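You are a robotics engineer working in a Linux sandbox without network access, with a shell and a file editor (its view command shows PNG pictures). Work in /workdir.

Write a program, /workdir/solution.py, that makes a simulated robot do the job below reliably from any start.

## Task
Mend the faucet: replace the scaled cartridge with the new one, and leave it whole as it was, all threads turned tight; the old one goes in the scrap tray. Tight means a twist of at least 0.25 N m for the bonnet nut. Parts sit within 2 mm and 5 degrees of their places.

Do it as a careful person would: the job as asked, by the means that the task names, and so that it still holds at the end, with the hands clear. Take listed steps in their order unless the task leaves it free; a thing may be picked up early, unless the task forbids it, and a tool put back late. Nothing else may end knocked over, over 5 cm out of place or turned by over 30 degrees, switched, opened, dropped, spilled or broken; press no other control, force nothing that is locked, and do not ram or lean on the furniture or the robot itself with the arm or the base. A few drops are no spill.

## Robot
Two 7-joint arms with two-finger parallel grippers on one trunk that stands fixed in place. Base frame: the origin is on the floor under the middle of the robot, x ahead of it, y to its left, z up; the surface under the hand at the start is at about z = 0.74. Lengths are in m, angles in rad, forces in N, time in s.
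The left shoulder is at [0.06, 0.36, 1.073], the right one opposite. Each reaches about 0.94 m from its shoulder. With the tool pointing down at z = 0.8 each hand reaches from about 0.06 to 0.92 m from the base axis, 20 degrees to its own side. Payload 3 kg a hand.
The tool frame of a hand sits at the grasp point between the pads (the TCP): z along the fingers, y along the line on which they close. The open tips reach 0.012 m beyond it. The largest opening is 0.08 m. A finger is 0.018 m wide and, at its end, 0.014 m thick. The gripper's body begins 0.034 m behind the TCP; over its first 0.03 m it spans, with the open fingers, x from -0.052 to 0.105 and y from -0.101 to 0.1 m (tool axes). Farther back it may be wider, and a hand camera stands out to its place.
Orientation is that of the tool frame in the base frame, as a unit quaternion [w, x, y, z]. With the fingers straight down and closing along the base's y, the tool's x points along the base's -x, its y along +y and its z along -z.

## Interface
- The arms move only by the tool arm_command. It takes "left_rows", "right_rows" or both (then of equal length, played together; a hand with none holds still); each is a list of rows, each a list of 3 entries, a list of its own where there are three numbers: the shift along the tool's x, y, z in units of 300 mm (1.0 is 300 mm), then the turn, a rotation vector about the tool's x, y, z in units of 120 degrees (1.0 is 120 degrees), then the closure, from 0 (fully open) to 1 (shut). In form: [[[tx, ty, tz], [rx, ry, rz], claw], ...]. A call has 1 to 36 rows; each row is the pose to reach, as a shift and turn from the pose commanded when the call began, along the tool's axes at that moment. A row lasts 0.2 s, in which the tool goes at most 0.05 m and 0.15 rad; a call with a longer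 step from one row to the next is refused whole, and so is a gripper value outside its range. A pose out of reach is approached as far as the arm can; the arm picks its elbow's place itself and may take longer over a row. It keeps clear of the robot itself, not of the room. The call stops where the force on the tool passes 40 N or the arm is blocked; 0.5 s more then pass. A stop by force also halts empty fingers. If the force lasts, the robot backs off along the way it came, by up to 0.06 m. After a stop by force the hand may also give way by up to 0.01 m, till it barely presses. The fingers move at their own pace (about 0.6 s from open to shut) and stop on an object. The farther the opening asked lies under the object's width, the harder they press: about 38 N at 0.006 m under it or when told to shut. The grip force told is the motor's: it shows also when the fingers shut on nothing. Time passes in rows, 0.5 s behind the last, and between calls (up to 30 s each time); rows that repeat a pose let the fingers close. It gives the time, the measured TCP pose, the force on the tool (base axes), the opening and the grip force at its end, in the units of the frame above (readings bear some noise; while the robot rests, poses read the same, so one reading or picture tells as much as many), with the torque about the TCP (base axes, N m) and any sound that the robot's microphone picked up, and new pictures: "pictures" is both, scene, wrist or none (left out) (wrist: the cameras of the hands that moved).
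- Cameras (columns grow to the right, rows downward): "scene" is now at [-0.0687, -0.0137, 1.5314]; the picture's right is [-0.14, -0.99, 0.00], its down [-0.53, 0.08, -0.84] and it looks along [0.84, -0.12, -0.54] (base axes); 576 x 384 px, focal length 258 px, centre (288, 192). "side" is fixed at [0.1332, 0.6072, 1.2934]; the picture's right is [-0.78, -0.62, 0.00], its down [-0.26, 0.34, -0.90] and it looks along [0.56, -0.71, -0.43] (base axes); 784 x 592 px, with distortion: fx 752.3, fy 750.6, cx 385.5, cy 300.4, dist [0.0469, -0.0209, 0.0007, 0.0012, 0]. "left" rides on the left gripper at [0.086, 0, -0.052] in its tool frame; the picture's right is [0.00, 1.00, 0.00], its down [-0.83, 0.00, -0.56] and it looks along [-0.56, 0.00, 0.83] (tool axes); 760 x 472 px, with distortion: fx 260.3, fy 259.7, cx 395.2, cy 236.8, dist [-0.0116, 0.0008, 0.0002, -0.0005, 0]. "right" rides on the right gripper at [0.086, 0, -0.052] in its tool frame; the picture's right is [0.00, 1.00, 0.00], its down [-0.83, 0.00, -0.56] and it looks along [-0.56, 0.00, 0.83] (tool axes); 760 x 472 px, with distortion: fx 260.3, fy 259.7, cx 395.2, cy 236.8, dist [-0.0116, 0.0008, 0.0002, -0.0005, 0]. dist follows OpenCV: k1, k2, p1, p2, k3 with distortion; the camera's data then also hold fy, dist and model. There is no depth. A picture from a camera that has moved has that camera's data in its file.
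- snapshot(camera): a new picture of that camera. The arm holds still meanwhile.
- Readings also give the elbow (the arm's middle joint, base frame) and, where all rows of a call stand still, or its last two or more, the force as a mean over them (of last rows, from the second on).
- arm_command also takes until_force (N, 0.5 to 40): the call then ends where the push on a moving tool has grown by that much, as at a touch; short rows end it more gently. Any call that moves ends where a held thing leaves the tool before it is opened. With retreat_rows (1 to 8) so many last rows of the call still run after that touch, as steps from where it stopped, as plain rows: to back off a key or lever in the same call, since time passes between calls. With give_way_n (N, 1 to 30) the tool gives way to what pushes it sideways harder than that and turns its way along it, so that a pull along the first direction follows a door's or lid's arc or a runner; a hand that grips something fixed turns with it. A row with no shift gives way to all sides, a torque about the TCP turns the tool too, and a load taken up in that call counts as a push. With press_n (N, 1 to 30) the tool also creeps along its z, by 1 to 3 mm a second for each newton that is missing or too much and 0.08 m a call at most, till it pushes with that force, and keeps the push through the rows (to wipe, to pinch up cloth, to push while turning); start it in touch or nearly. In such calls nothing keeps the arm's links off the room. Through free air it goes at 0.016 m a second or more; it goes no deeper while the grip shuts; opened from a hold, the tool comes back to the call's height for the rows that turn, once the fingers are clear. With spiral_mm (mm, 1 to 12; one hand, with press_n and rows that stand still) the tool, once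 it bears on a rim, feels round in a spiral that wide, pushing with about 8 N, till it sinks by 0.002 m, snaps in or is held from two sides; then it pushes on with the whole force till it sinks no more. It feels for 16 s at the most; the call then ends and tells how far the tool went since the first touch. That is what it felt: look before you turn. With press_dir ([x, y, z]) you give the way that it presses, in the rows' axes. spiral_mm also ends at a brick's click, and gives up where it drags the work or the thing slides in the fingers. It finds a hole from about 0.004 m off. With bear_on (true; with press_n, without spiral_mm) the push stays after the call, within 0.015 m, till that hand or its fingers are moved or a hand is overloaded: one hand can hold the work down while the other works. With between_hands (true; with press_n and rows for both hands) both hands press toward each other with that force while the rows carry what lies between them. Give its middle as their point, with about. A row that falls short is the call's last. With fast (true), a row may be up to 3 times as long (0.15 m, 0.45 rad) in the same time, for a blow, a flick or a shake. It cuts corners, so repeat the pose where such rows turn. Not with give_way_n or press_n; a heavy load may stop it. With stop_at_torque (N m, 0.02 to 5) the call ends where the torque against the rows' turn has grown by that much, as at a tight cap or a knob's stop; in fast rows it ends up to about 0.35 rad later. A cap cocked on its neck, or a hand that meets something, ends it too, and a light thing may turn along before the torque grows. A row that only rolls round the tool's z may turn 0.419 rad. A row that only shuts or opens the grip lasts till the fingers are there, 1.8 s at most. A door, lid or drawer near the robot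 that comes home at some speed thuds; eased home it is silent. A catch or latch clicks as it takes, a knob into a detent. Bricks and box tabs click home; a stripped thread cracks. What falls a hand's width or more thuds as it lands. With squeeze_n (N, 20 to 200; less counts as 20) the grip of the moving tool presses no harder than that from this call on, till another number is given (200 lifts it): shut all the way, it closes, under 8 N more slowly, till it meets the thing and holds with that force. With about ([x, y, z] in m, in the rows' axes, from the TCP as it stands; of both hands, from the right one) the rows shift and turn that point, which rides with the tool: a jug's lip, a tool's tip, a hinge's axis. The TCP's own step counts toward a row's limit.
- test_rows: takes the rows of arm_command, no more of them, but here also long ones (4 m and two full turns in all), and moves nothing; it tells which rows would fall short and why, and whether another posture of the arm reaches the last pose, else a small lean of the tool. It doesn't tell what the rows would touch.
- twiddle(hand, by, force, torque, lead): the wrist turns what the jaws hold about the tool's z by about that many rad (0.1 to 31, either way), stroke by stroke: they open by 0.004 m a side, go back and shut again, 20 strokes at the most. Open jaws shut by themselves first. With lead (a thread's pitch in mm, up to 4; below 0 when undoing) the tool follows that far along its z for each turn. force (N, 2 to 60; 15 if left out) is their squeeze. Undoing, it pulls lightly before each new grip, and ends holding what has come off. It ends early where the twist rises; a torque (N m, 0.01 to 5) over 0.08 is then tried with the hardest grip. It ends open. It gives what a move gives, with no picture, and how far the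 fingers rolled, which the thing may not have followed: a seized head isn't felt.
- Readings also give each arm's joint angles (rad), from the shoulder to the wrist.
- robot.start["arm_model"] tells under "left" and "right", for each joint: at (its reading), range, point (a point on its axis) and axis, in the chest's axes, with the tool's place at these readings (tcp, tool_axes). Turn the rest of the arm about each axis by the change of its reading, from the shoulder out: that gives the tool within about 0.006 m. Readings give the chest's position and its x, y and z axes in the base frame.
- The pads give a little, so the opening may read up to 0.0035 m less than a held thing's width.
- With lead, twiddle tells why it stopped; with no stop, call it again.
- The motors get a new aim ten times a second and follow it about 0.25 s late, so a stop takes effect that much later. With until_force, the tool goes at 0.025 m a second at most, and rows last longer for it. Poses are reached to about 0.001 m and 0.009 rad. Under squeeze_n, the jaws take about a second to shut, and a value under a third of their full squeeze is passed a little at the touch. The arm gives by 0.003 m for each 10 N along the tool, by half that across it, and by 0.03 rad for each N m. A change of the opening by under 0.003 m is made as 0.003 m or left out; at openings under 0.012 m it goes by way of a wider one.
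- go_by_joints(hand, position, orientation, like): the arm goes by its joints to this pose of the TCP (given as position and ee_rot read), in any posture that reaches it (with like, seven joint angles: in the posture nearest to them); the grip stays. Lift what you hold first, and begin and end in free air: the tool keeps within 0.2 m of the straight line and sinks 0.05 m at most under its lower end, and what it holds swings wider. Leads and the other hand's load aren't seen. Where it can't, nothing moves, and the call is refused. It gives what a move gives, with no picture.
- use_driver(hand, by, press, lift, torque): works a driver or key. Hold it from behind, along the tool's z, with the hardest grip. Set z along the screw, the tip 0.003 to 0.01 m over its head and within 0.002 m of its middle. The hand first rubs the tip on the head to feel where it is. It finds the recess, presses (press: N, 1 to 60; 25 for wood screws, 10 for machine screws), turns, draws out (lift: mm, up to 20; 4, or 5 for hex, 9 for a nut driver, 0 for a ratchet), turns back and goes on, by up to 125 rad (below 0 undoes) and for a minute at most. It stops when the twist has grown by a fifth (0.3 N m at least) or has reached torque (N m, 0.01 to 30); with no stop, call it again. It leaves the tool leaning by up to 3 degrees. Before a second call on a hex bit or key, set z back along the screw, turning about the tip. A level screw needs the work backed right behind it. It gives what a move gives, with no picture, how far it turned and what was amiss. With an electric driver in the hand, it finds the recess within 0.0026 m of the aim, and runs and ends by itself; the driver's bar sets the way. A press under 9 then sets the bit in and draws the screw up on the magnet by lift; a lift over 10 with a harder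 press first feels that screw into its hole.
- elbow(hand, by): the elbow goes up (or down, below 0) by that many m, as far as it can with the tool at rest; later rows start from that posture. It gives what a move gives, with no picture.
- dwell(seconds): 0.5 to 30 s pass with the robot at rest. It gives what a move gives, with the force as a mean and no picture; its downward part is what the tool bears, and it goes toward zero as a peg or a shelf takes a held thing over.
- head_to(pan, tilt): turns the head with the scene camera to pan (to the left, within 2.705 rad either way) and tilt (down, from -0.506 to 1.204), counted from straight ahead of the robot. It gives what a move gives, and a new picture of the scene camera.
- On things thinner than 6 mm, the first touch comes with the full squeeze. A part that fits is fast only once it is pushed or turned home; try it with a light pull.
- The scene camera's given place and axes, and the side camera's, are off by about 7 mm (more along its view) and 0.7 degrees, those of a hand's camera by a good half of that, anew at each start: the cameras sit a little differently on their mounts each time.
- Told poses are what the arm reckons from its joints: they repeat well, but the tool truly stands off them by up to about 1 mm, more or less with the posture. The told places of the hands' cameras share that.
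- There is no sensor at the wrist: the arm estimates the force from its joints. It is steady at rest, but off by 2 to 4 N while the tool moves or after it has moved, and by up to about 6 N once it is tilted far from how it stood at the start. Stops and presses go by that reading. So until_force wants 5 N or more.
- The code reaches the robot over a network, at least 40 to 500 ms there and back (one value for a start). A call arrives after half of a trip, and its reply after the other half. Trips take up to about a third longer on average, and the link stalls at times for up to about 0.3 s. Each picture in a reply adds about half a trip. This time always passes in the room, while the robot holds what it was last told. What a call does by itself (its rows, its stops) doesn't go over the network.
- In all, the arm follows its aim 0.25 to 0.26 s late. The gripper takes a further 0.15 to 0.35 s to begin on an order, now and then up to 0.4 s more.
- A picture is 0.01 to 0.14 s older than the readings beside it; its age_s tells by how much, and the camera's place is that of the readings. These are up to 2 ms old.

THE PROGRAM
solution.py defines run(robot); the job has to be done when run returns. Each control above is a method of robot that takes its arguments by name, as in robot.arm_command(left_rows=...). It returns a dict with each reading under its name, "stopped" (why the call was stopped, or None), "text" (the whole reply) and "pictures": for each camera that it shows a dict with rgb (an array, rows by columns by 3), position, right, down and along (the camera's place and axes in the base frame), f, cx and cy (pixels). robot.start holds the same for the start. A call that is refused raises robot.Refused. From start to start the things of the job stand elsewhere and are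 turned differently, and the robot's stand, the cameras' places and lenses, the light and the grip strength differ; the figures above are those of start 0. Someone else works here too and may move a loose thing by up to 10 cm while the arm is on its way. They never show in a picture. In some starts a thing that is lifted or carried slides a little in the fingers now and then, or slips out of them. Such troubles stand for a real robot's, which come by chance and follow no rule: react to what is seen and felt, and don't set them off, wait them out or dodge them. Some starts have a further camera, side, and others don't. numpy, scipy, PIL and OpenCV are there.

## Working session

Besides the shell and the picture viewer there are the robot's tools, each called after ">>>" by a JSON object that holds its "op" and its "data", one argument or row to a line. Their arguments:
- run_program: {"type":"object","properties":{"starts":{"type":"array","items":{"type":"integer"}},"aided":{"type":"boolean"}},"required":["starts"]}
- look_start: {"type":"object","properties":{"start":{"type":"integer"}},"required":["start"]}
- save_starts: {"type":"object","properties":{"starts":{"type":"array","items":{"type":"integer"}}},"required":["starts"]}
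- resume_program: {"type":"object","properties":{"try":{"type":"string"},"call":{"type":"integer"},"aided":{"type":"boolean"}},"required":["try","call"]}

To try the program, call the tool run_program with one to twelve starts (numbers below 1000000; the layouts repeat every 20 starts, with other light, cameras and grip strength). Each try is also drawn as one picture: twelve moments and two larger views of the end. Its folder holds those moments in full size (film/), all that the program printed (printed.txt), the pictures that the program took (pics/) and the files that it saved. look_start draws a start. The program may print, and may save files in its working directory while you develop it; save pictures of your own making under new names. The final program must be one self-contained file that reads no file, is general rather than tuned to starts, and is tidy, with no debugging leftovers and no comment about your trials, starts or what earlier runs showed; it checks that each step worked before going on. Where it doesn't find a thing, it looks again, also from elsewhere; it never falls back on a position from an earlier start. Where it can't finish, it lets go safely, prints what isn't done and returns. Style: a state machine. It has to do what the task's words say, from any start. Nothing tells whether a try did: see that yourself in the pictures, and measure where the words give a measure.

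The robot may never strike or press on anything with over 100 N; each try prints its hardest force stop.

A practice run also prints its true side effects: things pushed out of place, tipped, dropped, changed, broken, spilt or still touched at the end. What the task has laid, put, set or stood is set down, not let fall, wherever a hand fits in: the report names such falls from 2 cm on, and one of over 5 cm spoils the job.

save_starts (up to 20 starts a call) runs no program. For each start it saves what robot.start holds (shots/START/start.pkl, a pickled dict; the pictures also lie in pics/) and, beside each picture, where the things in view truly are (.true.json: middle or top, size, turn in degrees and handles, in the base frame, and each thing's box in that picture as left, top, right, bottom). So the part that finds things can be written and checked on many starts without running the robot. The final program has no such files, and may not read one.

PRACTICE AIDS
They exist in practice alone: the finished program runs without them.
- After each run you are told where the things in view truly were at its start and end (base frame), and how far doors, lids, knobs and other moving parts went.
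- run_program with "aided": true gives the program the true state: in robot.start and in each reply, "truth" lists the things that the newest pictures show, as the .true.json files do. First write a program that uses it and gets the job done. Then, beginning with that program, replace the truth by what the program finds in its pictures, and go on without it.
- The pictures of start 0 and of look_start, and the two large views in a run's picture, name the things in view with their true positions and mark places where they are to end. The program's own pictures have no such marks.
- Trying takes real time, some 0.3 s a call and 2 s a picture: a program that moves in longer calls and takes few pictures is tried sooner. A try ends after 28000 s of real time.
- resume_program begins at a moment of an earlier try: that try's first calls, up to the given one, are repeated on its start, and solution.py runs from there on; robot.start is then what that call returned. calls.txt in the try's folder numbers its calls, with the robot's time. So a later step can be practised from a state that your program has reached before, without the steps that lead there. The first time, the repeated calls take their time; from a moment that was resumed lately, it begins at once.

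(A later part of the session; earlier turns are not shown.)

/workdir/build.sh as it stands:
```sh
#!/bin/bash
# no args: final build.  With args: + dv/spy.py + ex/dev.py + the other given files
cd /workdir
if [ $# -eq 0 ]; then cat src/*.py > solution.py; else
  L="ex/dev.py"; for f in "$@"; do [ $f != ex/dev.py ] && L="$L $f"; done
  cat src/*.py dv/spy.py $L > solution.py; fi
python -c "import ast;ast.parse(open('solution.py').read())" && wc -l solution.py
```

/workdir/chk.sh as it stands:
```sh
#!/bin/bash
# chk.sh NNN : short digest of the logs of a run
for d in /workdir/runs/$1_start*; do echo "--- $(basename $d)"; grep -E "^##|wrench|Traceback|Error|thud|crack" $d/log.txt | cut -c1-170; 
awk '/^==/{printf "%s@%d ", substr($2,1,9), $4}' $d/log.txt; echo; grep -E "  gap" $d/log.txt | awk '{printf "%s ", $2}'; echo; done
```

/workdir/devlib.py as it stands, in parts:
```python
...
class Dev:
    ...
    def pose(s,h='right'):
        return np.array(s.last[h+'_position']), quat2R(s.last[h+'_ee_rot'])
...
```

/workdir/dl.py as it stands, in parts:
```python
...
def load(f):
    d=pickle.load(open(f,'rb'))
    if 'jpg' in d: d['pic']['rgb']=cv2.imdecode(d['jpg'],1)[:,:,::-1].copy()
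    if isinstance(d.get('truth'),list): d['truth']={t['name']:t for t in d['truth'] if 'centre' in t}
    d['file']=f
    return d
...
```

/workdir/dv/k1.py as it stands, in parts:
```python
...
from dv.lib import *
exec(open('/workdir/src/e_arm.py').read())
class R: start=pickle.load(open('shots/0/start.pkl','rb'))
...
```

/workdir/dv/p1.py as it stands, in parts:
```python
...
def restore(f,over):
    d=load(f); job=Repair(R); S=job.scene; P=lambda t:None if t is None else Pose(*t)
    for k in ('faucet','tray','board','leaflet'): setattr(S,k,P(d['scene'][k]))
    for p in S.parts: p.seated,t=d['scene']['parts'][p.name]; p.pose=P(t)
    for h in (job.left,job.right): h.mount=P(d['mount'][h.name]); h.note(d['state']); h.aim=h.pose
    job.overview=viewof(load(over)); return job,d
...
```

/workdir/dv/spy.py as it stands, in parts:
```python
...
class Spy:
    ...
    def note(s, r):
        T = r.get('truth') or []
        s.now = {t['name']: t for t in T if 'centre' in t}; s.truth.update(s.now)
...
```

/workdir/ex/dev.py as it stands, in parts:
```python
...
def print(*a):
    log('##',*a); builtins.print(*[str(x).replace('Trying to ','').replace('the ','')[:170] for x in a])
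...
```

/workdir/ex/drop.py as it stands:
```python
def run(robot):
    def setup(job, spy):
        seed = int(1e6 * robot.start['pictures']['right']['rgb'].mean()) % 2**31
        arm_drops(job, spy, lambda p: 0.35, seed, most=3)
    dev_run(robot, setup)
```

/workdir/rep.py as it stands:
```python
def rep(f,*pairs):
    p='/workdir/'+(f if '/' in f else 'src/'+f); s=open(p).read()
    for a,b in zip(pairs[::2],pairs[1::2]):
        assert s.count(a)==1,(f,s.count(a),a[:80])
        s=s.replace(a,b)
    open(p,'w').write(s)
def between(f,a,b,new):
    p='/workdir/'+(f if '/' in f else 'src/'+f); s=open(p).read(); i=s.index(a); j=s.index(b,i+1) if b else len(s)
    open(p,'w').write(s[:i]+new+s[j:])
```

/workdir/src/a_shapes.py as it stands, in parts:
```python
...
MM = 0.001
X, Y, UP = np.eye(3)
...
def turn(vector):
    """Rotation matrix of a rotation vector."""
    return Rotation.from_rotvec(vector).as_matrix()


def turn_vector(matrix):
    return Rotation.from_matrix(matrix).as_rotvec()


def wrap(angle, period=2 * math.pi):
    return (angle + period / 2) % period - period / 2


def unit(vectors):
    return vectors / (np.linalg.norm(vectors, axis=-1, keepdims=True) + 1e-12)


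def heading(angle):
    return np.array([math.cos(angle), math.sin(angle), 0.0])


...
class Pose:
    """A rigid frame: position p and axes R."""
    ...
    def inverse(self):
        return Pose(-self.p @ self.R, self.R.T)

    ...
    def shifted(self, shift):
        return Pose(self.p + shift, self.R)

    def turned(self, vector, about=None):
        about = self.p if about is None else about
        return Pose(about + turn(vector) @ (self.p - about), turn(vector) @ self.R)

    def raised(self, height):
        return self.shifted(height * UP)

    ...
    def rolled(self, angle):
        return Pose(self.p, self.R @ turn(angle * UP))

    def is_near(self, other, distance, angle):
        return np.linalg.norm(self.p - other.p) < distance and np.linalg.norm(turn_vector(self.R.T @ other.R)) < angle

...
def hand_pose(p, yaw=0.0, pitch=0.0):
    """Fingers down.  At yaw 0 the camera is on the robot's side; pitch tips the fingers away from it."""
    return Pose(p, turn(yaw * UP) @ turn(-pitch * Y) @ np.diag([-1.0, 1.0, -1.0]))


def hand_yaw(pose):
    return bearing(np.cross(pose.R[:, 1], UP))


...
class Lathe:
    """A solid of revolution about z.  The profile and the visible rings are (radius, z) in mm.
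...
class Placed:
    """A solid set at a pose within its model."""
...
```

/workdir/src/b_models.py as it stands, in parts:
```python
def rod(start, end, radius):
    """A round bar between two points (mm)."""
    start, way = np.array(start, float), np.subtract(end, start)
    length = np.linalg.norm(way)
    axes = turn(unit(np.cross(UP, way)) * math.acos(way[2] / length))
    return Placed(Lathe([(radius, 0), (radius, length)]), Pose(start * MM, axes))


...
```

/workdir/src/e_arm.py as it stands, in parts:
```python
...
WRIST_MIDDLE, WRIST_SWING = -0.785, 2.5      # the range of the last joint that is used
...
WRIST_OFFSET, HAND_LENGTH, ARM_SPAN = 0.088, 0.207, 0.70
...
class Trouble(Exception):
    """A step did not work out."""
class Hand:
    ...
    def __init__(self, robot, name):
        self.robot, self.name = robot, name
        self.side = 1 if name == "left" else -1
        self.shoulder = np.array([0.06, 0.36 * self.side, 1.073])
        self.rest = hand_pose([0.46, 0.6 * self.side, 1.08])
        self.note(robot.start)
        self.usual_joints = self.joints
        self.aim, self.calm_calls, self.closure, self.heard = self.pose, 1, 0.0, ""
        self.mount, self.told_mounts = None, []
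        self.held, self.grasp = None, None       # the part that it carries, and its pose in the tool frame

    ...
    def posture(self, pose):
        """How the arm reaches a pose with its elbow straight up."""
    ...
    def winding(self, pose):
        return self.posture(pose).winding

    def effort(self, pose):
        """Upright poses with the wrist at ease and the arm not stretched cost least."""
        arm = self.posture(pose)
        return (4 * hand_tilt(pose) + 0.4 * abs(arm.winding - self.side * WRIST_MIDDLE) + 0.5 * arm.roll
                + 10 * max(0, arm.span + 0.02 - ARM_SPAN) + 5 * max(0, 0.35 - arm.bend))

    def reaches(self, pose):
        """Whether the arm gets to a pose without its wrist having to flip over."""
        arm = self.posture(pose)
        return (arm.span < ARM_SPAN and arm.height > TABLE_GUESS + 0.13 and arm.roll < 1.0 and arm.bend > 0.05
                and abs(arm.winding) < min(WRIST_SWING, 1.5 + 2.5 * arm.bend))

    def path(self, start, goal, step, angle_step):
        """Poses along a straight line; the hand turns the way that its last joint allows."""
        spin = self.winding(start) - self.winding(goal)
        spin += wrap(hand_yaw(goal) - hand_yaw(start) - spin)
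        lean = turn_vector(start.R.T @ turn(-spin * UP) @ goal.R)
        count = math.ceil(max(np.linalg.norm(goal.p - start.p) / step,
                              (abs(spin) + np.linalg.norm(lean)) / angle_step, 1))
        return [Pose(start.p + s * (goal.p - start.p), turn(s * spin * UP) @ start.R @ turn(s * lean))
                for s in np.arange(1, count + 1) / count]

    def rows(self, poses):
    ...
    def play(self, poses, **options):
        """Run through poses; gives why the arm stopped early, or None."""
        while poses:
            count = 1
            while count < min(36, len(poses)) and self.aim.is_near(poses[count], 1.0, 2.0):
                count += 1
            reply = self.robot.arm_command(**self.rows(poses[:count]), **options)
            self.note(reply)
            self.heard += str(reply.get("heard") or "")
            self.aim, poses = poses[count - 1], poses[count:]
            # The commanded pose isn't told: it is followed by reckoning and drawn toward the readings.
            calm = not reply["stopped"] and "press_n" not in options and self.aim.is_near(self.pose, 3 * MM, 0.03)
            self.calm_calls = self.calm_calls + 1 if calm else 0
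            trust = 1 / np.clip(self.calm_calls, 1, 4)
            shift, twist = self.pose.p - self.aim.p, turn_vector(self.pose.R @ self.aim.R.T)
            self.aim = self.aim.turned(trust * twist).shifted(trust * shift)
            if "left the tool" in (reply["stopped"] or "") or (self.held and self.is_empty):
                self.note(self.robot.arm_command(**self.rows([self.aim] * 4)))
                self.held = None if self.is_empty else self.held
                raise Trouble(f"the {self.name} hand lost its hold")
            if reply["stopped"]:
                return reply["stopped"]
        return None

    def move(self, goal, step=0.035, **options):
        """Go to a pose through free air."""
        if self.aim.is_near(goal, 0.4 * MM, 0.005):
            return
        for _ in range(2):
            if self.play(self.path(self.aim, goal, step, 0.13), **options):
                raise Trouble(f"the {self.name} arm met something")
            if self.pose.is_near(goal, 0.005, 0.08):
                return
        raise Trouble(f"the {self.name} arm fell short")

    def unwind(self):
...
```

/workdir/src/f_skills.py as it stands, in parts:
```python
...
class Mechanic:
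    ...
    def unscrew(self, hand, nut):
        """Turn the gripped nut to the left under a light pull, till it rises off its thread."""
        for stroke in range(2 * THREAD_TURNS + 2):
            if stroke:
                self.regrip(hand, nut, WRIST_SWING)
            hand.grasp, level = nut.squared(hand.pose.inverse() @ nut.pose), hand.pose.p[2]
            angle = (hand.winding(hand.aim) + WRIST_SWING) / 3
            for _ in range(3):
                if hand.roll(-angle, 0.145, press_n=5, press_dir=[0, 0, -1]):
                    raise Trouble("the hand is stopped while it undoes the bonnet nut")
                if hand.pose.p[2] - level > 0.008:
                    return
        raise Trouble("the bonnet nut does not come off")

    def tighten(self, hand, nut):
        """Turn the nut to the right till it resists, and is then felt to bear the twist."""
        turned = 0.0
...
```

```bash
cd /workdir && cat > dv/q3.py <<'EOF'
import sys; sys.path.insert(0,'/workdir')
from dv.p1 import *
print([j['range'] for j in R.start['arm_model']['right']['joints']] if 'joints' in R.start['arm_model']['right'] else R.start['arm_model']['right'])
run='runs/041_start85'
job,d=restore(glob.glob(f'{run}/058_*')[0],glob.glob(f'{run}/005_*')[0]); S=job.scene
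h=job.right; print(h.joints,h.posture(h.pose))
for pitch in (-0.75,0.75): print(h.posture(hand_pose([.568,.056,.81],math.radians(-30),pitch)))
# model against all saved pictures
rows=[]
for f in glob.glob('runs/04*_start*/*.pkl')+glob.glob('runs/03[789]*_start*/*.pkl'):
    d=pickle.load(open(f,'rb')); h=getattr(job,d['hand']); h.note(d['state']); a=h.posture(h.pose); rows.append((a.bend,h.joints[5],a.roll,abs(h.joints[4]),h.joints[2]))
rows=np.array(rows); print(len(rows))
for lo in np.arange(0,2.2,0.2):
    m=(rows[:,0]>=lo)&(rows[:,0]<lo+0.2)
    if m.any(): print(round(lo,1),m.sum(),'j6-bend',np.percentile(rows[m,1]-rows[m,0],[0,10,50,90,100]).round(2))
EOF
OMP_NUM_THREADS=1 python dv/q3.py
```

```text
{'at': [-0.00017, -0.35116, 0.08412, 2.23716, 0.02985, 1.25489, 0.06981], 'range': [[-2.86234, 2.86234], [-1.72788, 1.72788], [-2.86234, 2.86234], [0.10472, 3.03687], [-2.86234, 2.86234], [-0.57596, 3.12414], [-3.64774, 2.07694]], 'point': [[0.06, -0.36, 0.0], [0.06, -0.36, 0.0], [-0.0487, -0.36, 0.2967], [0.0285, -0.3531, 0.325], [0.418, -0.3235, 0.284], [0.418, -0.3235, 0.284], [0.5058, -0.3174, 0.177]], 'axis': [[0.0, 0.0, 1.0], [0.0002, 1.0, 0.0], [-0.344, 0.0001, 0.939], [-0.0787, 0.9965, -0.0289], [0.9482, 0.0659, -0.3109], [-0.0695, 0.9976, -0.0005], [-0.0002, -0.0005, -1.0]], 'slides': [False, False, False, False, False, False, False], 'tcp': [0.5057, -0.3175, 0.077], 'tool_axes': [[-1.0, 0.0003, 0.0002], [0.0003, 1.0, -0.0005], [-0.0002, -0.0005, -1.0]]}
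[0.592, 1.11, 0.419, 1.077, -0.812, 1.696, -0.48] Posture(height=np.float64(1.011260786237736), span=0.6839423694226806, roll=0.48214960526868833, bend=1.5840028296476787, winding=0.18439838691092536)
Posture(height=np.float64(1.0063747253023387), span=0.647317133812594, roll=0.6488359989185964, bend=1.342209333911687, winding=1.5117585687554547)
Posture(height=np.float64(0.999262971166318), span=0.5663579331398757, roll=1.1401824198489205, bend=0.8172758288773438, winding=3.0174927618346477)
2882
0.0 26 j6-bend [-0.48 -0.47  0.    0.03  0.1 ]
0.2 271 j6-bend [-0.46 -0.44  0.01  0.06  0.33]
0.4 395 j6-bend [-0.19 -0.    0.02  0.1   0.3 ]
0.6 538 j6-bend [-0.24  0.    0.02  0.12  0.34]
0.8 753 j6-bend [-0.23  0.    0.02  0.13  0.38]
1.0 773 j6-bend [-0.29  0.    0.    0.07  0.33]
1.2 44 j6-bend [-0.27  0.    0.07  0.16  0.36]
1.4 36 j6-bend [-0.13 -0.    0.08  0.16  0.25]
1.6 45 j6-bend [-0.11 -0.01 -0.    0.03  0.25]
1.8 1 j6-bend [0. 0. 0. 0. 0.]
```

```bash
cd /workdir && python - <<'EOF'
from rep import *
rep('src/e_arm.py','''        """Poses along a straight line; the hand turns the way that its last joint allows."""
        spin = self.winding(start) - self.winding(goal)
        spin += wrap(hand_yaw(goal) - hand_yaw(start) - spin)
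        lean = turn_vector(start.R.T @ turn(-spin * UP) @ goal.R)
        count = math.ceil(max(np.linalg.norm(goal.p - start.p) / step,
                              (abs(spin) + np.linalg.norm(lean)) / angle_step, 1))
        return [Pose(start.p + s * (goal.p - start.p), turn(s * spin * UP) @ start.R @ turn(s * lean))
                for s in np.arange(1, count + 1) / count]
''','''        """Poses along a straight line.  The hand leans over the shortest way and rolls as its last joint allows."""
        lean = swivel(start.R[:, 2], goal.R[:, 2])
        spin = self.winding(goal) - self.winding(start)
        spin += wrap((start.turned(lean).inverse() @ goal).yaw - spin)
        count = math.ceil(max(np.linalg.norm(goal.p - start.p) / step, math.hypot(spin, *lean) / angle_step, 1))
        return [start.turned(s * lean).rolled(s * spin).shifted(s * (goal.p - start.p))
                for s in np.arange(1, count + 1) / count]
''','''            if reply["stopped"]:
                return reply["stopped"]
        return None
''','''            if reply["stopped"] or (poses and not self.aim.is_near(poses[0], 0.048, 0.148)):
                return reply["stopped"]
        return None
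''','''        for _ in range(2):
            if self.play(self.path(self.aim, goal, step, 0.13), **options):
                raise Trouble(f"the {self.name} arm met something")
            if self.pose.is_near(goal, 0.005, 0.08):
                return
        raise Trouble(f"the {self.name} arm fell short")
''','''        for _ in range(3):
            stopped = self.play(self.path(self.aim, goal, step, 0.13), **options)
            if stopped:
                break
            if self.pose.is_near(goal, 0.005, 0.08):
                return
        self.missed.append(goal)
        raise Trouble(f"the {self.name} arm " + ("met something" if stopped else "fell short"))
''','''        self.mount, self.told_mounts = None, []
''','''        self.mount, self.told_mounts, self.missed = None, [], []
''','''    def effort(self, pose):''','''    def setbacks(self, pose):
        """How often the arm has failed to get to such a pose, at whatever height."""
        return sum(pose.raised(other.p[2] - pose.p[2]).is_near(other, 0.02, 0.2) for other in self.missed)

    def effort(self, pose):''','''                + 10 * max(0, arm.span + 0.02 - ARM_SPAN) + 5 * max(0, 0.35 - arm.bend))''',
'''                + 10 * max(0, arm.span + 0.02 - ARM_SPAN) + 5 * max(0, 0.35 - arm.bend) + 2 * self.setbacks(pose))''',
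'''                and abs(arm.winding) < min(WRIST_SWING, 1.5 + 2.5 * arm.bend))''',
'''                and abs(arm.winding) < min(WRIST_SWING, 1.5 + 2.5 * arm.bend) and self.setbacks(pose) < 3)''')
rep('src/a_shapes.py','''def heading(angle):''','''def swivel(start, end):
    """The shortest turn that takes one unit vector to another."""
    return unit(np.cross(start, end)) * math.acos(np.clip(start @ end, -1, 1))


def heading(angle):''','''    axes = turn(unit(np.cross(UP, way)) * math.acos(way[2] / length))
    return Placed(Lathe([(radius, 0), (radius, length)]), Pose(start * MM, axes))
''','''    return Placed(Lathe([(radius, 0), (radius, length)]), Pose(start * MM, turn(swivel(UP, unit(way)))))
''') if 'def rod' in open('src/a_shapes.py').read() else None
EOF
grep -n "def rod" src/*.py; grep -n "def swivel" src/*.py
```

```text
src/b_models.py:3:def rod(start, end, radius):
```

```bash
cd /workdir && python - <<'EOF'
from rep import *
rep('src/a_shapes.py','''def heading(angle):''','''def swivel(start, end):
    """The shortest turn that takes one unit vector to another."""
    return unit(np.cross(start, end)) * math.acos(np.clip(start @ end, -1, 1))


def heading(angle):''')
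rep('src/b_models.py','''    axes = turn(unit(np.cross(UP, way)) * math.acos(way[2] / length))
    return Placed(Lathe([(radius, 0), (radius, length)]), Pose(start * MM, axes))
''','''    return Placed(Lathe([(radius, 0), (radius, length)]), Pose(start * MM, turn(swivel(UP, way / length))))
''')
rep('src/e_arm.py','''        count = math.ceil(max(np.linalg.norm(goal.p - start.p) / step, math.hypot(spin, *lean) / angle_step, 1))
''','''        count = math.ceil(max(math.dist(goal.p, start.p) / step, (abs(spin) + math.hypot(*lean)) / angle_step, 1))
''')
EOF
cat > dv/q3.py <<'EOF'
import sys; sys.path.insert(0,'/workdir')
from dv.p1 import *
run='runs/041_start85'
job,d=restore(glob.glob(f'{run}/058_*')[0],glob.glob(f'{run}/005_*')[0]); S=job.scene
h=job.right
g=hand_pose([.568,.056,.81],math.radians(-30),-.75); P=h.path(h.pose,g,.035,.13)
for p in P[::3]: print(H(p),np.array(h.posture(p)).round(2),h.reaches(p))
print(P[-1].is_near(g,1e-6,1e-5))
rng=np.random.default_rng(0); bad=collections.Counter(); n=0
def rnd():
    while 1:
        p=hand_pose([rng.uniform(.42,.8),rng.uniform(-.3,.2),rng.uniform(.8,.95)],rng.uniform(-3.2,3.2),rng.choice([0,0,rng.uniform(-.9,.6)]))
        if h.reaches(p): return p
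for i in range(1500):
    a,b=rnd(),rnd(); P=h.path(a,b,.035,.13); assert P[-1].is_near(b,1e-6,1e-5)
    A=np.array([h.posture(p) for p in P]); n+=1
    if A[:,1].max()>.715: bad['span']+=1
    if A[:,2].max()>1.2: bad['roll']+=1
    if A[:,3].min()<.05: bad['bend']+=1
    if abs(A[:,4]).max()>2.8: bad['wind']+=1
print(n,bad)
EOF
OMP_NUM_THREADS=1 python dv/q3.py
```

```text
[567.52  56.86 810.48] yaw 86 tilt 41 [1.02 0.68 0.44 1.56 0.25] True
[567.58  56.75 810.42] yaw 72 tilt 34 [1.03 0.68 0.31 1.5  0.44] True
[567.65  56.64 810.35] yaw 56 tilt 29 [1.03 0.67 0.17 1.45 0.62] True
[567.71  56.52 810.29] yaw 41 tilt 26 [1.03 0.67 0.04 1.4  0.79] True
[567.77  56.41 810.23] yaw 25 tilt 25 [1.03 0.66 0.11 1.36 0.96] True
[567.83  56.3  810.17] yaw 10 tilt 27 [1.03 0.66 0.25 1.34 1.11] True
[567.9   56.19 810.1 ] yaw -6 tilt 32 [1.02 0.65 0.4  1.33 1.26] True
[567.96  56.08 810.04] yaw -21 tilt 38 [1.01 0.65 0.55 1.33 1.41] True
True
1500 Counter()
```

```bash
cd /workdir && ./build.sh ex/drop.py && python -c "import solution" && echo ok
```

```text
1940 solution.py
ok
```

>>> {"op": "run_program", "data": {
  "starts": [85],
  "aided": true
}}

```text
start 85: the program ran to its end; ended at 895 s after 471 calls; force stops 1, the hardest at 40 N; side effects: none; picture: runs/042_start85/film.png
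truly, at the start (base frame, m): new cartridge middle [0.686, -0.206, 0.785], turned -81.0 degrees; trim dome middle [0.732, -0.049, 0.852], turned -90.0 degrees; faucet handle middle [0.732, -0.023, 0.891], turned -90.0 degrees; scrap tray top [0.793, 0.293, 0.744], turned -118.0 degrees; scrap tray middle [0.793, 0.293, 0.755], turned -118.0 degrees; old faucet middle [0.732, 0.0, 0.797], turned -90.0 degrees
truly, at the end (base frame, m): new cartridge middle [0.73, -0.049, 0.858], turned -90.0 degrees; trim dome middle [0.732, -0.049, 0.852], turned -93.0 degrees; faucet handle middle [0.732, -0.023, 0.891], turned -89.0 degrees; scaled cartridge middle [0.794, 0.291, 0.777], turned -90.0 degrees; scrap tray top [0.793, 0.293, 0.744], turned -118.0 degrees
pull handle off: right hand lost its hold
screw bonnet nut tight: right hand lost its hold
screw bonnet nut tight: right hand lost its hold
The faucet is mended.
[t 895 calls 468 pics 100 cpu 95]
```

```bash
cd /workdir && ./chk.sh 042; grep -n -B6 -A4 "passed 40\|40 N\|limit" runs/042_start85/log.txt | cut -c1-200 | head -30; grep -oE "(stopped|ST)[^$]*" runs/042_start85/log.txt | sed -E 's/row [0-9]+//' | sort | uniq -c
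```

```text
--- 042_start85
## EMULATED DROP handle [0.5817, -0.0501, 0.8065]
## Trying to pull the handle off: the right hand lost its hold
## EMULATED DROP bonnet nut [0.7009, -0.0398, 0.9248]
## Trying to screw the bonnet nut tight: the right hand lost its hold
## EMULATED DROP bonnet nut [0.6055, -0.0146, 0.919]
## Trying to screw the bonnet nut tight: the right hand lost its hold
## unwind [0.232, 0.953, 0.543, 1.613, -1.574, 0.384, 1.353]
  wrench 0.93 grip 36.8
## The faucet is mended.
SURVEY@0 PULL_HAND@35 RECOVER@72 PULL_HAND@84 PULL_DOME@106 UNSCREW_N@155 SCRAP_OLD@305 SEAT_NEW@358 SCREW_NUT@400 RECOVER@425 SCREW_NUT@438 RECOVER@481 SCREW_NUT@493 PRESS_DOM@785 PRESS_HAN@832 INSPECT@875 
29.1 1.2 18.8 5.9 34.1 2.1 22.4 1.7 
584-   c408 t794 r n2  p[0.4806, -0.0897, 0.8177] j567 [-0.127, 0.415, 0.14] w 0.0799 F[-1.1, -0.6, 1.0] Tz -0.22  
585-   c409 t795 r n4 {'until_force': 12} p[0.4802, -0.09, 0.8023] j567 [-0.143, 0.38, 0.152] w 0.0799 F[-0.8, 0.4, 1.0] Tz -0.12  
586-   c410 t798 r n7 {'until_force': 12} p[0.4807, -0.0892, 0.7676] j567 [-0.171, 0.311, 0.175] w 0.0799 F[-1.6, 1.4, 1.5] Tz -0.18  
587-   c411 pic 84 right 
588-  refine trim dome r 0.75 [479.8 -89.4 740.0] yaw 90 tilt 0 ERR [-0.2 0.6 -0.0] yaw 180.0 tilt 0.0 true 0
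589-   c412 t799 r n1 {'until_force': 12} p[0.4794, -0.0893, 0.7687] j567 [-0.171, 0.311, 0.175] w 0.0799 F[-1.3, 0.9, 0.2] Tz -0.16  
590:   c413 t800 r n2  p[0.4794, -0.089, 0.7688] j567 [-0.166, 0.307, 0.171] w 0.0546 F[-1.0, 0.5, 0.9] Tz -0.04  stopped in row 1 (right hand): the force on the tool passed its limit at 40
591-   c414 t802 r n6 {'until_force': 12} p[0.4792, -0.0892, 0.7934] j567 [-0.148, 0.358, 0.157] w 0.0542 F[-1.1, 0.4, -2.3] Tz -0.25  
592-   c415 pic 85 right 
593-  held trim dome m 0.70 [-0.6 -0.0 33.9] lean -0.1 shift [-0.5 -0.0 5.1] rot 0 ERR [-0.4 0.4 0.1] yaw -179.0 tilt 0.0 true 0
594-   c416 t805 r n4  p[0.4792, -0.0894, 0.8988] j567 [-0.045, 0.604, 0.082] w 0.0542 F[-0.6, 0.4, -0.2] Tz -0.33  
      2 stopped in  (left hand): the force on the tool changed by as much as 
      6 stopped in  (right hand): the force on the tool changed by as much as
      1 stopped in  (right hand): the force on the tool changed by as much as 
      1 stopped in  (right hand): the force on the tool passed its limit at 40
      1 stopped in  (right hand): the torque grew by the amount asked; the com
      1 stopped', 'taken', 'text', 'truth']
```

>>> {"op": "run_program", "data": {
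  "starts": [90,91,92,93,94,95,96,97,98,99],
  "aided": true
}}

```text
start 90: the program ran to its end; ended at 582 s after 257 calls; force stops 0; side effects: none; picture: runs/043_start90/film.png
truly, at the start (base frame, m): new cartridge middle [0.583, -0.307, 0.785], turned 179.0 degrees; trim dome middle [0.632, -0.049, 0.852], turned -90.0 degrees; faucet handle middle [0.632, -0.023, 0.891], turned -90.0 degrees; scrap tray top [0.645, 0.254, 0.744], turned -92.0 degrees; faucet parts board middle [0.634, -0.289, 0.746], turned -100.0 degrees; old faucet middle [0.632, 0.0, 0.797], turned -90.0 degrees; scrap tray middle [0.645, 0.254, 0.755], turned -92.0 degrees; faucet leaflet middle [0.913, -0.282, 0.873], turned -93.0 degrees
truly, at the end (base frame, m): new cartridge middle [0.522, -0.355, 0.769], turned -1.0 degrees; bonnet nut middle [0.462, 0.231, 0.753], turned 33.0 degrees; trim dome middle [0.482, 0.111, 0.759], turned -90.0 degrees; faucet handle middle [0.481, -0.024, 0.756], turned -90.0 degrees; scaled cartridge middle [0.642, 0.254, 0.777], turned -90.0 degrees; scrap tray top [0.645, 0.254, 0.744], turned -92.0 degrees
unscrew bonnet nut: right hand lost its hold
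put new cartridge in: right hand lost its hold
put new cartridge in: right hand lost its hold
put new cartridge in: there is no way to take new cartridge
put new cartridge in: there is no way to take new cartridge
put new cartridge in: there is no way to take new cartridge
put new cartridge in: there is no way to take new cartridge
put new cartridge in: there is no way to take new cartridge
put new cartridge in: there is no way to take new cartridge
Not done: put new cartridge in; screw bonnet nut tight; press trim dome on; press handle on; check work.
[t 582 calls 255 pics 52 cpu 90]

start 91: the program ran to its end; ended at 1423 s after 600 calls; force stops 0; side effects: none; picture: runs/043_start91/film.png
truly, at the start (base frame, m): new cartridge middle [0.622, -0.188, 0.785], turned 13.0 degrees; trim dome middle [0.682, -0.049, 0.852], turned -90.0 degrees; faucet handle middle [0.682, -0.023, 0.891], turned -90.0 degrees; scrap tray top [0.672, 0.267, 0.744], turned -108.0 degrees; faucet parts board middle [0.679, -0.299, 0.746], turned -102.0 degrees; old faucet middle [0.682, 0.0, 0.797], turned -90.0 degrees; scrap tray middle [0.672, 0.267, 0.755], turned -108.0 degrees
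truly, at the end (base frame, m): new cartridge middle [0.681, -0.049, 0.858], turned -90.0 degrees; trim dome middle [0.682, -0.049, 0.852], turned -93.0 degrees; faucet handle middle [0.344, 0.028, 0.753], turned 20.0 degrees; scaled cartridge middle [0.668, 0.269, 0.777], turned -90.0 degrees; scrap tray top [0.672, 0.267, 0.744], turned -108.0 degrees
truly, parts that move: banding iron switch turns from 0 (shut) to 48 (open) degrees: -0 at the start, -0 to -0 on the way, -0 at the end
pull handle off: right hand lost its hold
put new cartridge in: right hand lost its hold
put new cartridge in: right hand lost its hold
put new cartridge in: right hand lost its hold
screw bonnet nut tight: right hand lost its hold
press handle on: right arm met something
press handle on: right arm met something
press handle on: right arm met something
press handle on: left arm met something
press handle on: left arm met something
press handle on: left arm met something
press handle on: right hand lost its hold
press handle on: right hand lost its hold
Not done: press handle on; check work.
[t 1423 calls 597 pics 124 cpu 224]

start 92: the program ran to its end; ended at 788 s after 441 calls; force stops 0; side effects: none; picture: runs/043_start92/film.png
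truly, at the start (base frame, m): new cartridge middle [0.803, -0.242, 0.785], turned 120.0 degrees; trim dome middle [0.732, -0.049, 0.852], turned -90.0 degrees; faucet handle middle [0.732, -0.023, 0.891], turned -90.0 degrees; scaled cartridge middle [0.731, -0.049, 0.858], turned -90.0 degrees; scrap tray top [0.729, 0.224, 0.744], turned -85.0 degrees; scrap tray middle [0.729, 0.224, 0.755], turned -85.0 degrees; faucet parts board middle [0.742, -0.274, 0.746], turned -93.0 degrees; old faucet middle [0.732, 0.0, 0.797], turned -90.0 degrees
truly, at the end (base frame, m): new cartridge middle [0.73, -0.049, 0.858], turned -91.0 degrees; trim dome middle [0.732, -0.049, 0.852], turned -91.0 degrees; faucet handle middle [0.732, -0.023, 0.891], turned -91.0 degrees; scaled cartridge middle [0.727, 0.225, 0.777], turned -120.0 degrees; scrap tray top [0.729, 0.224, 0.744], turned -85.0 degrees
put new cartridge in: right hand lost its hold
screw bonnet nut tight: right hand lost its hold
press handle on: right hand lost its hold
The faucet is mended.
[t 788 calls 438 pics 94 cpu 120]

start 93: the program ran to its end; ended at 594 s after 380 calls; force stops 0; side effects: none; picture: runs/043_start93/film.png
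truly, at the start (base frame, m): new cartridge middle [0.702, -0.403, 0.785], turned -32.0 degrees; trim dome middle [0.632, -0.099, 0.852], turned -90.0 degrees; faucet handle middle [0.632, -0.073, 0.891], turned -90.0 degrees; scrap tray top [0.674, 0.229, 0.744], turned -64.0 degrees; scrap tray middle [0.674, 0.229, 0.755], turned -64.0 degrees; old faucet middle [0.632, -0.05, 0.797], turned -90.0 degrees; faucet parts board middle [0.65, -0.31, 0.746], turned -88.0 degrees
truly, at the end (base frame, m): new cartridge middle [0.631, -0.099, 0.858], turned -90.0 degrees; trim dome middle [0.632, -0.099, 0.852], turned -94.0 degrees; faucet handle middle [0.632, -0.073, 0.891], turned -90.0 degrees; scaled cartridge middle [0.67, 0.227, 0.777], turned -90.0 degrees; scrap tray top [0.674, 0.229, 0.744], turned -64.0 degrees
press handle on: right hand lost its hold
The faucet is mended.
[t 594 calls 380 pics 78 cpu 59]

start 94: the program ran to its end; ended at 1880 s after 524 calls; force stops 0; side effects: none; picture: runs/043_start94/film.png
truly, at the start (base frame, m): new cartridge middle [0.736, -0.269, 0.785], turned -141.0 degrees; trim dome middle [0.632, -0.049, 0.852], turned -90.0 degrees; faucet handle middle [0.632, -0.023, 0.891], turned -90.0 degrees; scrap tray top [0.639, 0.255, 0.744], turned -95.0 degrees; scrap tray middle [0.639, 0.255, 0.755], turned -95.0 degrees; faucet parts board middle [0.655, -0.308, 0.746], turned -75.0 degrees; old faucet middle [0.632, 0.0, 0.797], turned -90.0 degrees
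truly, at the end (base frame, m): new cartridge middle [0.736, -0.269, 0.785], turned -141.0 degrees; trim dome middle [0.632, -0.049, 0.852], turned -90.0 degrees; faucet handle middle [0.195, 0.103, 0.059], turned -75.0 degrees; scaled cartridge middle [0.631, -0.049, 0.858], turned -90.0 degrees; scrap tray top [0.639, 0.255, 0.744], turned -95.0 degrees
truly, parts that move: banding iron switch turns from 0 (shut) to 48 (open) degrees: -0 at the start, -0 to -0 on the way, -0 at the end
pull handle off: right hand lost its hold
pull handle off: handle is not to be found
pull handle off: handle is not to be found
pull handle off: handle is not to be found
pull handle off: handle is not to be found
pull handle off: handle is not to be found
pull handle off: handle is not to be found
pull handle off: handle is not to be found
Not done: pull handle off; pull trim dome off; unscrew bonnet nut; put scaled cartridge in scrap tray; put new cartridge in; screw bonnet nut tight; press trim dome on; p
[t 1880 calls 524 pics 195 cpu 816]

start 95: the program ran to its end; ended at 731 s after 430 calls; force stops 0; side effects: none; picture: runs/043_start95/film.png
truly, at the start (base frame, m): new cartridge middle [0.668, -0.241, 0.785], turned 172.0 degrees; trim dome middle [0.732, -0.049, 0.852], turned -90.0 degrees; faucet handle middle [0.732, -0.023, 0.891], turned -90.0 degrees; scrap tray top [0.772, 0.248, 0.744], turned -114.0 degrees; faucet parts board middle [0.716, -0.302, 0.746], turned -114.0 degrees; scrap tray middle [0.772, 0.248, 0.755], turned -114.0 degrees; old faucet middle [0.732, 0.0, 0.797], turned -90.0 degrees
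truly, at the end (base frame, m): new cartridge middle [0.731, -0.05, 0.858], turned -91.0 degrees; trim dome middle [0.732, -0.05, 0.852], turned -91.0 degrees; faucet handle middle [0.732, -0.023, 0.889], turned -91.0 degrees; scaled cartridge middle [0.77, 0.246, 0.777], turned -90.0 degrees; scrap tray top [0.772, 0.248, 0.744], turned -114.0 degrees
unscrew bonnet nut: right hand lost its hold
put new cartridge in: right hand lost its hold
The faucet is mended.
[t 731 calls 428 pics 92 cpu 98]

start 96: the program ran to its end; ended at 1020 s after 552 calls; force stops 0; side effects: none; picture: runs/043_start96/film.png
truly, at the start (base frame, m): new cartridge middle [0.591, -0.142, 0.785], turned -138.0 degrees; trim dome middle [0.632, 0.051, 0.852], turned -90.0 degrees; faucet handle middle [0.632, 0.077, 0.891], turned -90.0 degrees; scrap tray top [0.707, 0.386, 0.744], turned -51.0 degrees; faucet parts board middle [0.664, -0.196, 0.746], turned -98.0 degrees; faucet leaflet middle [0.923, -0.14, 0.873], turned -89.0 degrees; scrap tray middle [0.707, 0.386, 0.755], turned -51.0 degrees; old faucet middle [0.632, 0.1, 0.797], turned -90.0 degrees
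truly, at the end (base frame, m): new cartridge middle [0.631, 0.051, 0.858], turned -89.0 degrees; trim dome middle [0.632, 0.051, 0.852], turned -86.0 degrees; faucet handle middle [0.631, 0.077, 0.891], turned -88.0 degrees; scaled cartridge middle [0.705, 0.386, 0.777], turned -90.0 degrees; scrap tray top [0.707, 0.386, 0.744], turned -51.0 degrees
unscrew bonnet nut: right hand lost its hold
screw bonnet nut tight: right hand lost its hold
screw bonnet nut tight: right hand lost its hold
The faucet is mended.
[t 1020 calls 549 pics 122 cpu 147]

start 97: the program ran to its end; ended at 1242 s after 624 calls; force stops 0; side effects: none; picture: runs/043_start97/film.png
truly, at the start (base frame, m): new cartridge middle [0.646, -0.259, 0.785], turned -40.0 degrees; trim dome middle [0.632, -0.049, 0.852], turned -90.0 degrees; faucet handle middle [0.632, -0.023, 0.891], turned -90.0 degrees; scrap tray top [0.623, 0.272, 0.744], turned -106.0 degrees; scrap tray middle [0.623, 0.272, 0.755], turned -106.0 degrees; faucet parts board middle [0.661, -0.277, 0.746], turned -90.0 degrees; old faucet middle [0.632, 0.0, 0.797], turned -90.0 degrees
truly, at the end (base frame, m): new cartridge middle [0.631, -0.049, 0.858], turned -90.0 degrees; trim dome middle [0.632, -0.049, 0.852], turned 147.0 degrees; faucet handle middle [0.631, -0.023, 0.891], turned -88.0 degrees; scaled cartridge middle [0.624, 0.275, 0.777], turned -90.0 degrees; scrap tray top [0.623, 0.272, 0.744], turned -106.0 degrees
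pull trim dome off: right hand lost its hold
put scaled cartridge in scrap tray: left hand lost its hold
put new cartridge in: right hand lost its hold
put new cartridge in: right hand lost its hold
put new cartridge in: right hand lost its hold
put new cartridge in: right hand lost its hold
The faucet is mended.
[t 1242 calls 621 pics 144 cpu 234]

start 98: the program ran to its end; ended at 843 s after 490 calls; force stops 0; side effects: none; picture: runs/043_start98/film.png
truly, at the start (base frame, m): new cartridge middle [0.855, -0.384, 0.768], turned 89.0 degrees; trim dome middle [0.682, -0.099, 0.852], turned -90.0 degrees; faucet handle middle [0.682, -0.073, 0.891], turned -90.0 degrees; scrap tray top [0.704, 0.237, 0.744], turned -105.0 degrees; faucet parts board middle [0.683, -0.375, 0.746], turned -79.0 degrees
truly, at the end (base frame, m): new cartridge middle [0.68, -0.099, 0.858], turned -90.0 degrees; trim dome middle [0.682, -0.099, 0.852], turned -28.0 degrees; faucet handle middle [0.681, -0.073, 0.891], turned -89.0 degrees; scaled cartridge middle [0.703, 0.24, 0.777], turned -90.0 degrees; scrap tray top [0.704, 0.237, 0.744], turned -105.0 degrees
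pull trim dome off: right hand lost its hold
put new cartridge in: right hand lost its hold
put new cartridge in: right hand lost its hold
The faucet is mended.
[t 843 calls 488 pics 101 cpu 108]

start 99: the program ran to its end; ended at 860 s after 458 calls; force stops 0; side effects: none; picture: runs/043_start99/film.png
truly, at the start (base frame, m): new cartridge middle [0.674, -0.266, 0.785], turned 7.0 degrees; trim dome middle [0.732, -0.049, 0.852], turned -90.0 degrees; faucet handle middle [0.732, -0.023, 0.891], turned -90.0 degrees; scrap tray top [0.812, 0.279, 0.744], turned -107.0 degrees; faucet parts board middle [0.739, -0.297, 0.746], turned -91.0 degrees; old faucet middle [0.732, 0.0, 0.797], turned -90.0 degrees
truly, at the end (base frame, m): new cartridge middle [0.731, -0.049, 0.858], turned -91.0 degrees; trim dome middle [0.732, -0.049, 0.852], turned -107.0 degrees; faucet handle middle [0.732, -0.023, 0.891], turned -90.0 degrees; scaled cartridge middle [0.81, 0.28, 0.777], turned -90.0 degrees; scrap tray top [0.812, 0.279, 0.744], turned -107.0 degrees
pull trim dome off: right hand lost its hold
press trim dome on: trim dome can't be brought to its place
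The faucet is mended.
[t 860 calls 457 pics 101 cpu 114]
```

```bash
cd /workdir && for s in 90 91 94; do echo "--- $s"; grep -E "^##|examine" runs/043_start$s/log.txt | grep -v "None None" | cut -c1-150 | uniq | head -32; done; sed -n 30,52p runs/043_start94/log.txt | cut -c1-150
```

```text
--- 90
  examine new cartridge [582.1 -307.8 751.9] yaw 89 tilt 0 ERR [-0.9 0.5 -0.1] yaw -0.1 tilt 0.0 true 0 9.2s
## Trying to unscrew the bonnet nut: the right hand lost its hold
## EMULATED DROP new cartridge [0.5996, -0.216, 0.9089]
## Trying to put the new cartridge in: the right hand lost its hold
  examine new cartridge [552.0 -288.7 767.7] yaw 178 tilt 91 ERR mid [0.5 -0.2 -1.6] tilt 91 true 90 6.4s
## EMULATED DROP new cartridge [0.4613, -0.4181, 0.8199]
## Trying to put the new cartridge in: the right hand lost its hold
## unwind [-1.721, -0.454, 1.815, 2.503, 0.761, 0.668, 0.075]
  examine new cartridge [523.7 -322.5 768.0] yaw 180 tilt 92 ERR mid [1.4 -0.0 -2.0] tilt 92 true 90 8.0s
## shove new cartridge False 0s
## Trying to put the new cartridge in: there is no way to take the new cartridge
## shove new cartridge False 0s
## Trying to put the new cartridge in: there is no way to take the new cartridge
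## shove new cartridge False 0s
## Trying to put the new cartridge in: there is no way to take the new cartridge
## shove new cartridge False 0s
## Trying to put the new cartridge in: there is no way to take the new cartridge
## shove new cartridge False 0s
## Trying to put the new cartridge in: there is no way to take the new cartridge
## shove new cartridge False 0s
## Trying to put the new cartridge in: there is no way to take the new cartridge
## Not done: put the new cartridge in; screw the bonnet nut tight; press the trim dome on; press the handle on; check the work.
--- 91
  examine new cartridge [622.9 -186.6 750.8] yaw -77 tilt 0 ERR [1.2 0.1 -1.2] yaw -0.3 tilt 0.0 true 0 8.4s
## Trying to pull the handle off: the right hand lost its hold
## unwind [-0.293, 1.04, 0.782, 1.239, -0.726, 1.145, -0.293]
  examine handle [356.5 -62.6 763.4] yaw -176 tilt 176 ERR mid [27.5 3.3 -5.2] tilt 176 true 177 8.9s
## Trying to put the new cartridge in: the right hand lost its hold
## EMULATED DROP new cartridge [0.6436, -0.1353, 0.9225]
## Trying to put the new cartridge in: the right hand lost its hold
  examine new cartridge [628.6 -169.9 750.0] yaw -99 tilt 47 ERR mid [1.9 1.9 -3.0] tilt 47 true 48 9.4s
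## Trying to put the new cartridge in: the right hand lost its hold
  examine new cartridge [505.5 -162.4 755.7] yaw -90 tilt 91 ERR mid [2.0 0.9 -1.6] tilt 91 true 90 9.5s
## unwind [-1.847, -1.04, 1.941, 1.511, 0.988, 1.286, -0.024]
## EMULATED DROP bonnet nut [0.4508, 0.0295, 0.8783]
## Trying to screw the bonnet nut tight: the right hand lost its hold
  examine bonnet nut [429.1 42.8 738.2] yaw -0 tilt 0 ERR [1.1 0.8 -1.8] yaw 26.0 tilt 0.0 true 0 7.7s
## Trying to press the handle on: the right arm met something
## Trying to press the handle on: the left arm met something
## EMULATED DROP handle [0.474, -0.0526, 0.8379]
## Trying to press the handle on: the right hand lost its hold
  examine handle [384.0 -100.3 758.9] yaw 158 tilt 89 ERR mid [24.7 -9.8 3.3] tilt 89 true 90 9.9s
## Trying to press the handle on: the right hand lost its hold
## Not done: press the handle on; check the work.
--- 94
  examine new cartridge [736.7 -269.7 750.4] yaw 131 tilt 0 ERR [-0.1 0.3 -1.6] yaw 1.7 tilt 0.0 true 0 8.2s
## Trying to pull the handle off: the right hand lost its hold
## Trying to pull the handle off: the handle is not to be found
## unwind [-2.861, -1.449, 1.854, 0.953, 1.665, 1.22, -1.114]
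## unwind [-0.047, 0.691, 1.079, 2.101, -0.836, 0.866, -0.066]
## Trying to pull the handle off: the handle is not to be found
## unwind [-2.314, -1.089, 2.456, 1.204, 0.857, 0.693, -0.391]
## Trying to pull the handle off: the handle is not to be found
## unwind [-2.354, -1.117, 2.389, 1.059, 0.719, 1.201, -0.274]
## Trying to pull the handle off: the handle is not to be found
## unwind [-2.857, -1.426, 1.887, 0.969, 1.632, 1.204, -1.124]
## unwind [-0.087, 0.644, 1.089, 2.161, -0.808, 0.833, -0.077]
## Trying to pull the handle off: the handle is not to be found
## Not done: pull the handle off; pull the trim dome off; unscrew the bonnet nut; put the scaled cartridge in the scrap tray; put the new cartridge in
  refine new cartridge r 0.26 [727.3 -276.4 775.8] yaw -144 tilt 117 ERR [-9.5 -6.3 23.8] yaw 87.3 tilt 117.5 true 0
  examine new cartridge [736.7 -269.7 750.4] yaw 131 tilt 0 ERR [-0.1 0.3 -1.6] yaw 1.7 tilt 0.0 true 0 8.2s
== PULL_HANDLE t 33.9
  plan right handle ('[631.0 -48.8 887.6] yaw 91 tilt 0', np.float64(0.066)) 0.2s
   c17 t45 r n8  p[0.6315, -0.0494, 0.9371] j567 [-0.361, 0.932, -0.862] w 0.0802 F[2.5, -1.8, 1.0] Tz 0.03  
   c18 pic 9 right 
  faucet True m 0.68 [632.4 -47.8 738.7] yaw 89 tilt 0 ERR [0.4 1.7 -1.3] yaw -0.5 tilt 0.0 true 0
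  plan right handle ('[632.4 -47.8 888.2] yaw 89 tilt 0', np.float64(0.066)) 0.2s
   c19 t48 r n2  p[0.6314, -0.0489, 0.9372] j567 [-0.358, 0.932, -0.86] w 0.0661 F[2.7, -1.0, 0.9] Tz 0.0  
   c20 t49 r n3 {'until_force': 12} p[0.633, -0.0479, 0.9233] j567 [-0.384, 0.906, -0.824] w 0.0661 F[3.1, -3.2, 3.6] Tz 0.16  
   c21 t51 r n8 {'until_force': 12} p[0.632, -0.0479, 0.8881] j567 [-0.408, 0.848, -0.812] w 0.0661 F[4.1, 0.0, 1.4] Tz 0.3  
   c22 pic 10 right 
  faucet True m 0.71 [632.1 -48.3 739.3] yaw 90 tilt 0 ERR [0.1 1.2 -0.7] yaw 0.0 tilt 0.0 true 0
   c23 t53 r n1 {'until_force': 12} p[0.6319, -0.0479, 0.8881] j567 [-0.408, 0.85, -0.812] w 0.0661 F[4.2, -0.2, 1.5] Tz 0.31  
   c24 t55 r n2  p[0.6315, -0.0479, 0.8881] j567 [-0.407, 0.852, -0.812] w 0.0422 F[3.7, -0.7, 1.7] Tz 0.27  
   c25 t58 r n13  p[0.6321, -0.0476, 0.9006] j567 [-0.393, 0.873, -0.82] w 0.0422 F[1.7, -0.7, -0.1] Tz 0.15 pop 
   c26 t60 r n4 {'until_force': 12} p[0.6315, -0.0491, 0.9186] j567 [-0.372, 0.902, -0.833] w 0.0422 F[3.2, -2.3, 0.6] Tz -0.04  
   c27 pic 11 right 
  held handle m 0.70 [0.1 -0.0 14.3] lean -0.1 shift [-0.3 0.0 0.5] rot 2 ERR [0.1 1.4 -0.6] yaw 1.8 tilt 0.2 true 0
   c28 t62 r n1  p[0.6314, -0.049, 0.919] j567 [-0.372, 0.902, -0.834] w 0.0422 F[3.2, -2.3, 0.2] Tz 0.01  
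   c29 t63 r n5  p[0.5221, -0.0482, 0.92] j567 [-0.278, 0.731, -0.782] w 0.0319 F[1.9, -1.0, 3.0] Tz -0.01 thud stopped in row 4 (right hand): the hel
   c30 t64 r n4  p[0.522, -0.0483, 0.92] j567 [-0.276, 0.731, -0.782] w 0.0 F[2.3, -2.7, 1.2] Tz 0.01 thud 
## Trying to pull the handle off: the right hand lost its hold
```

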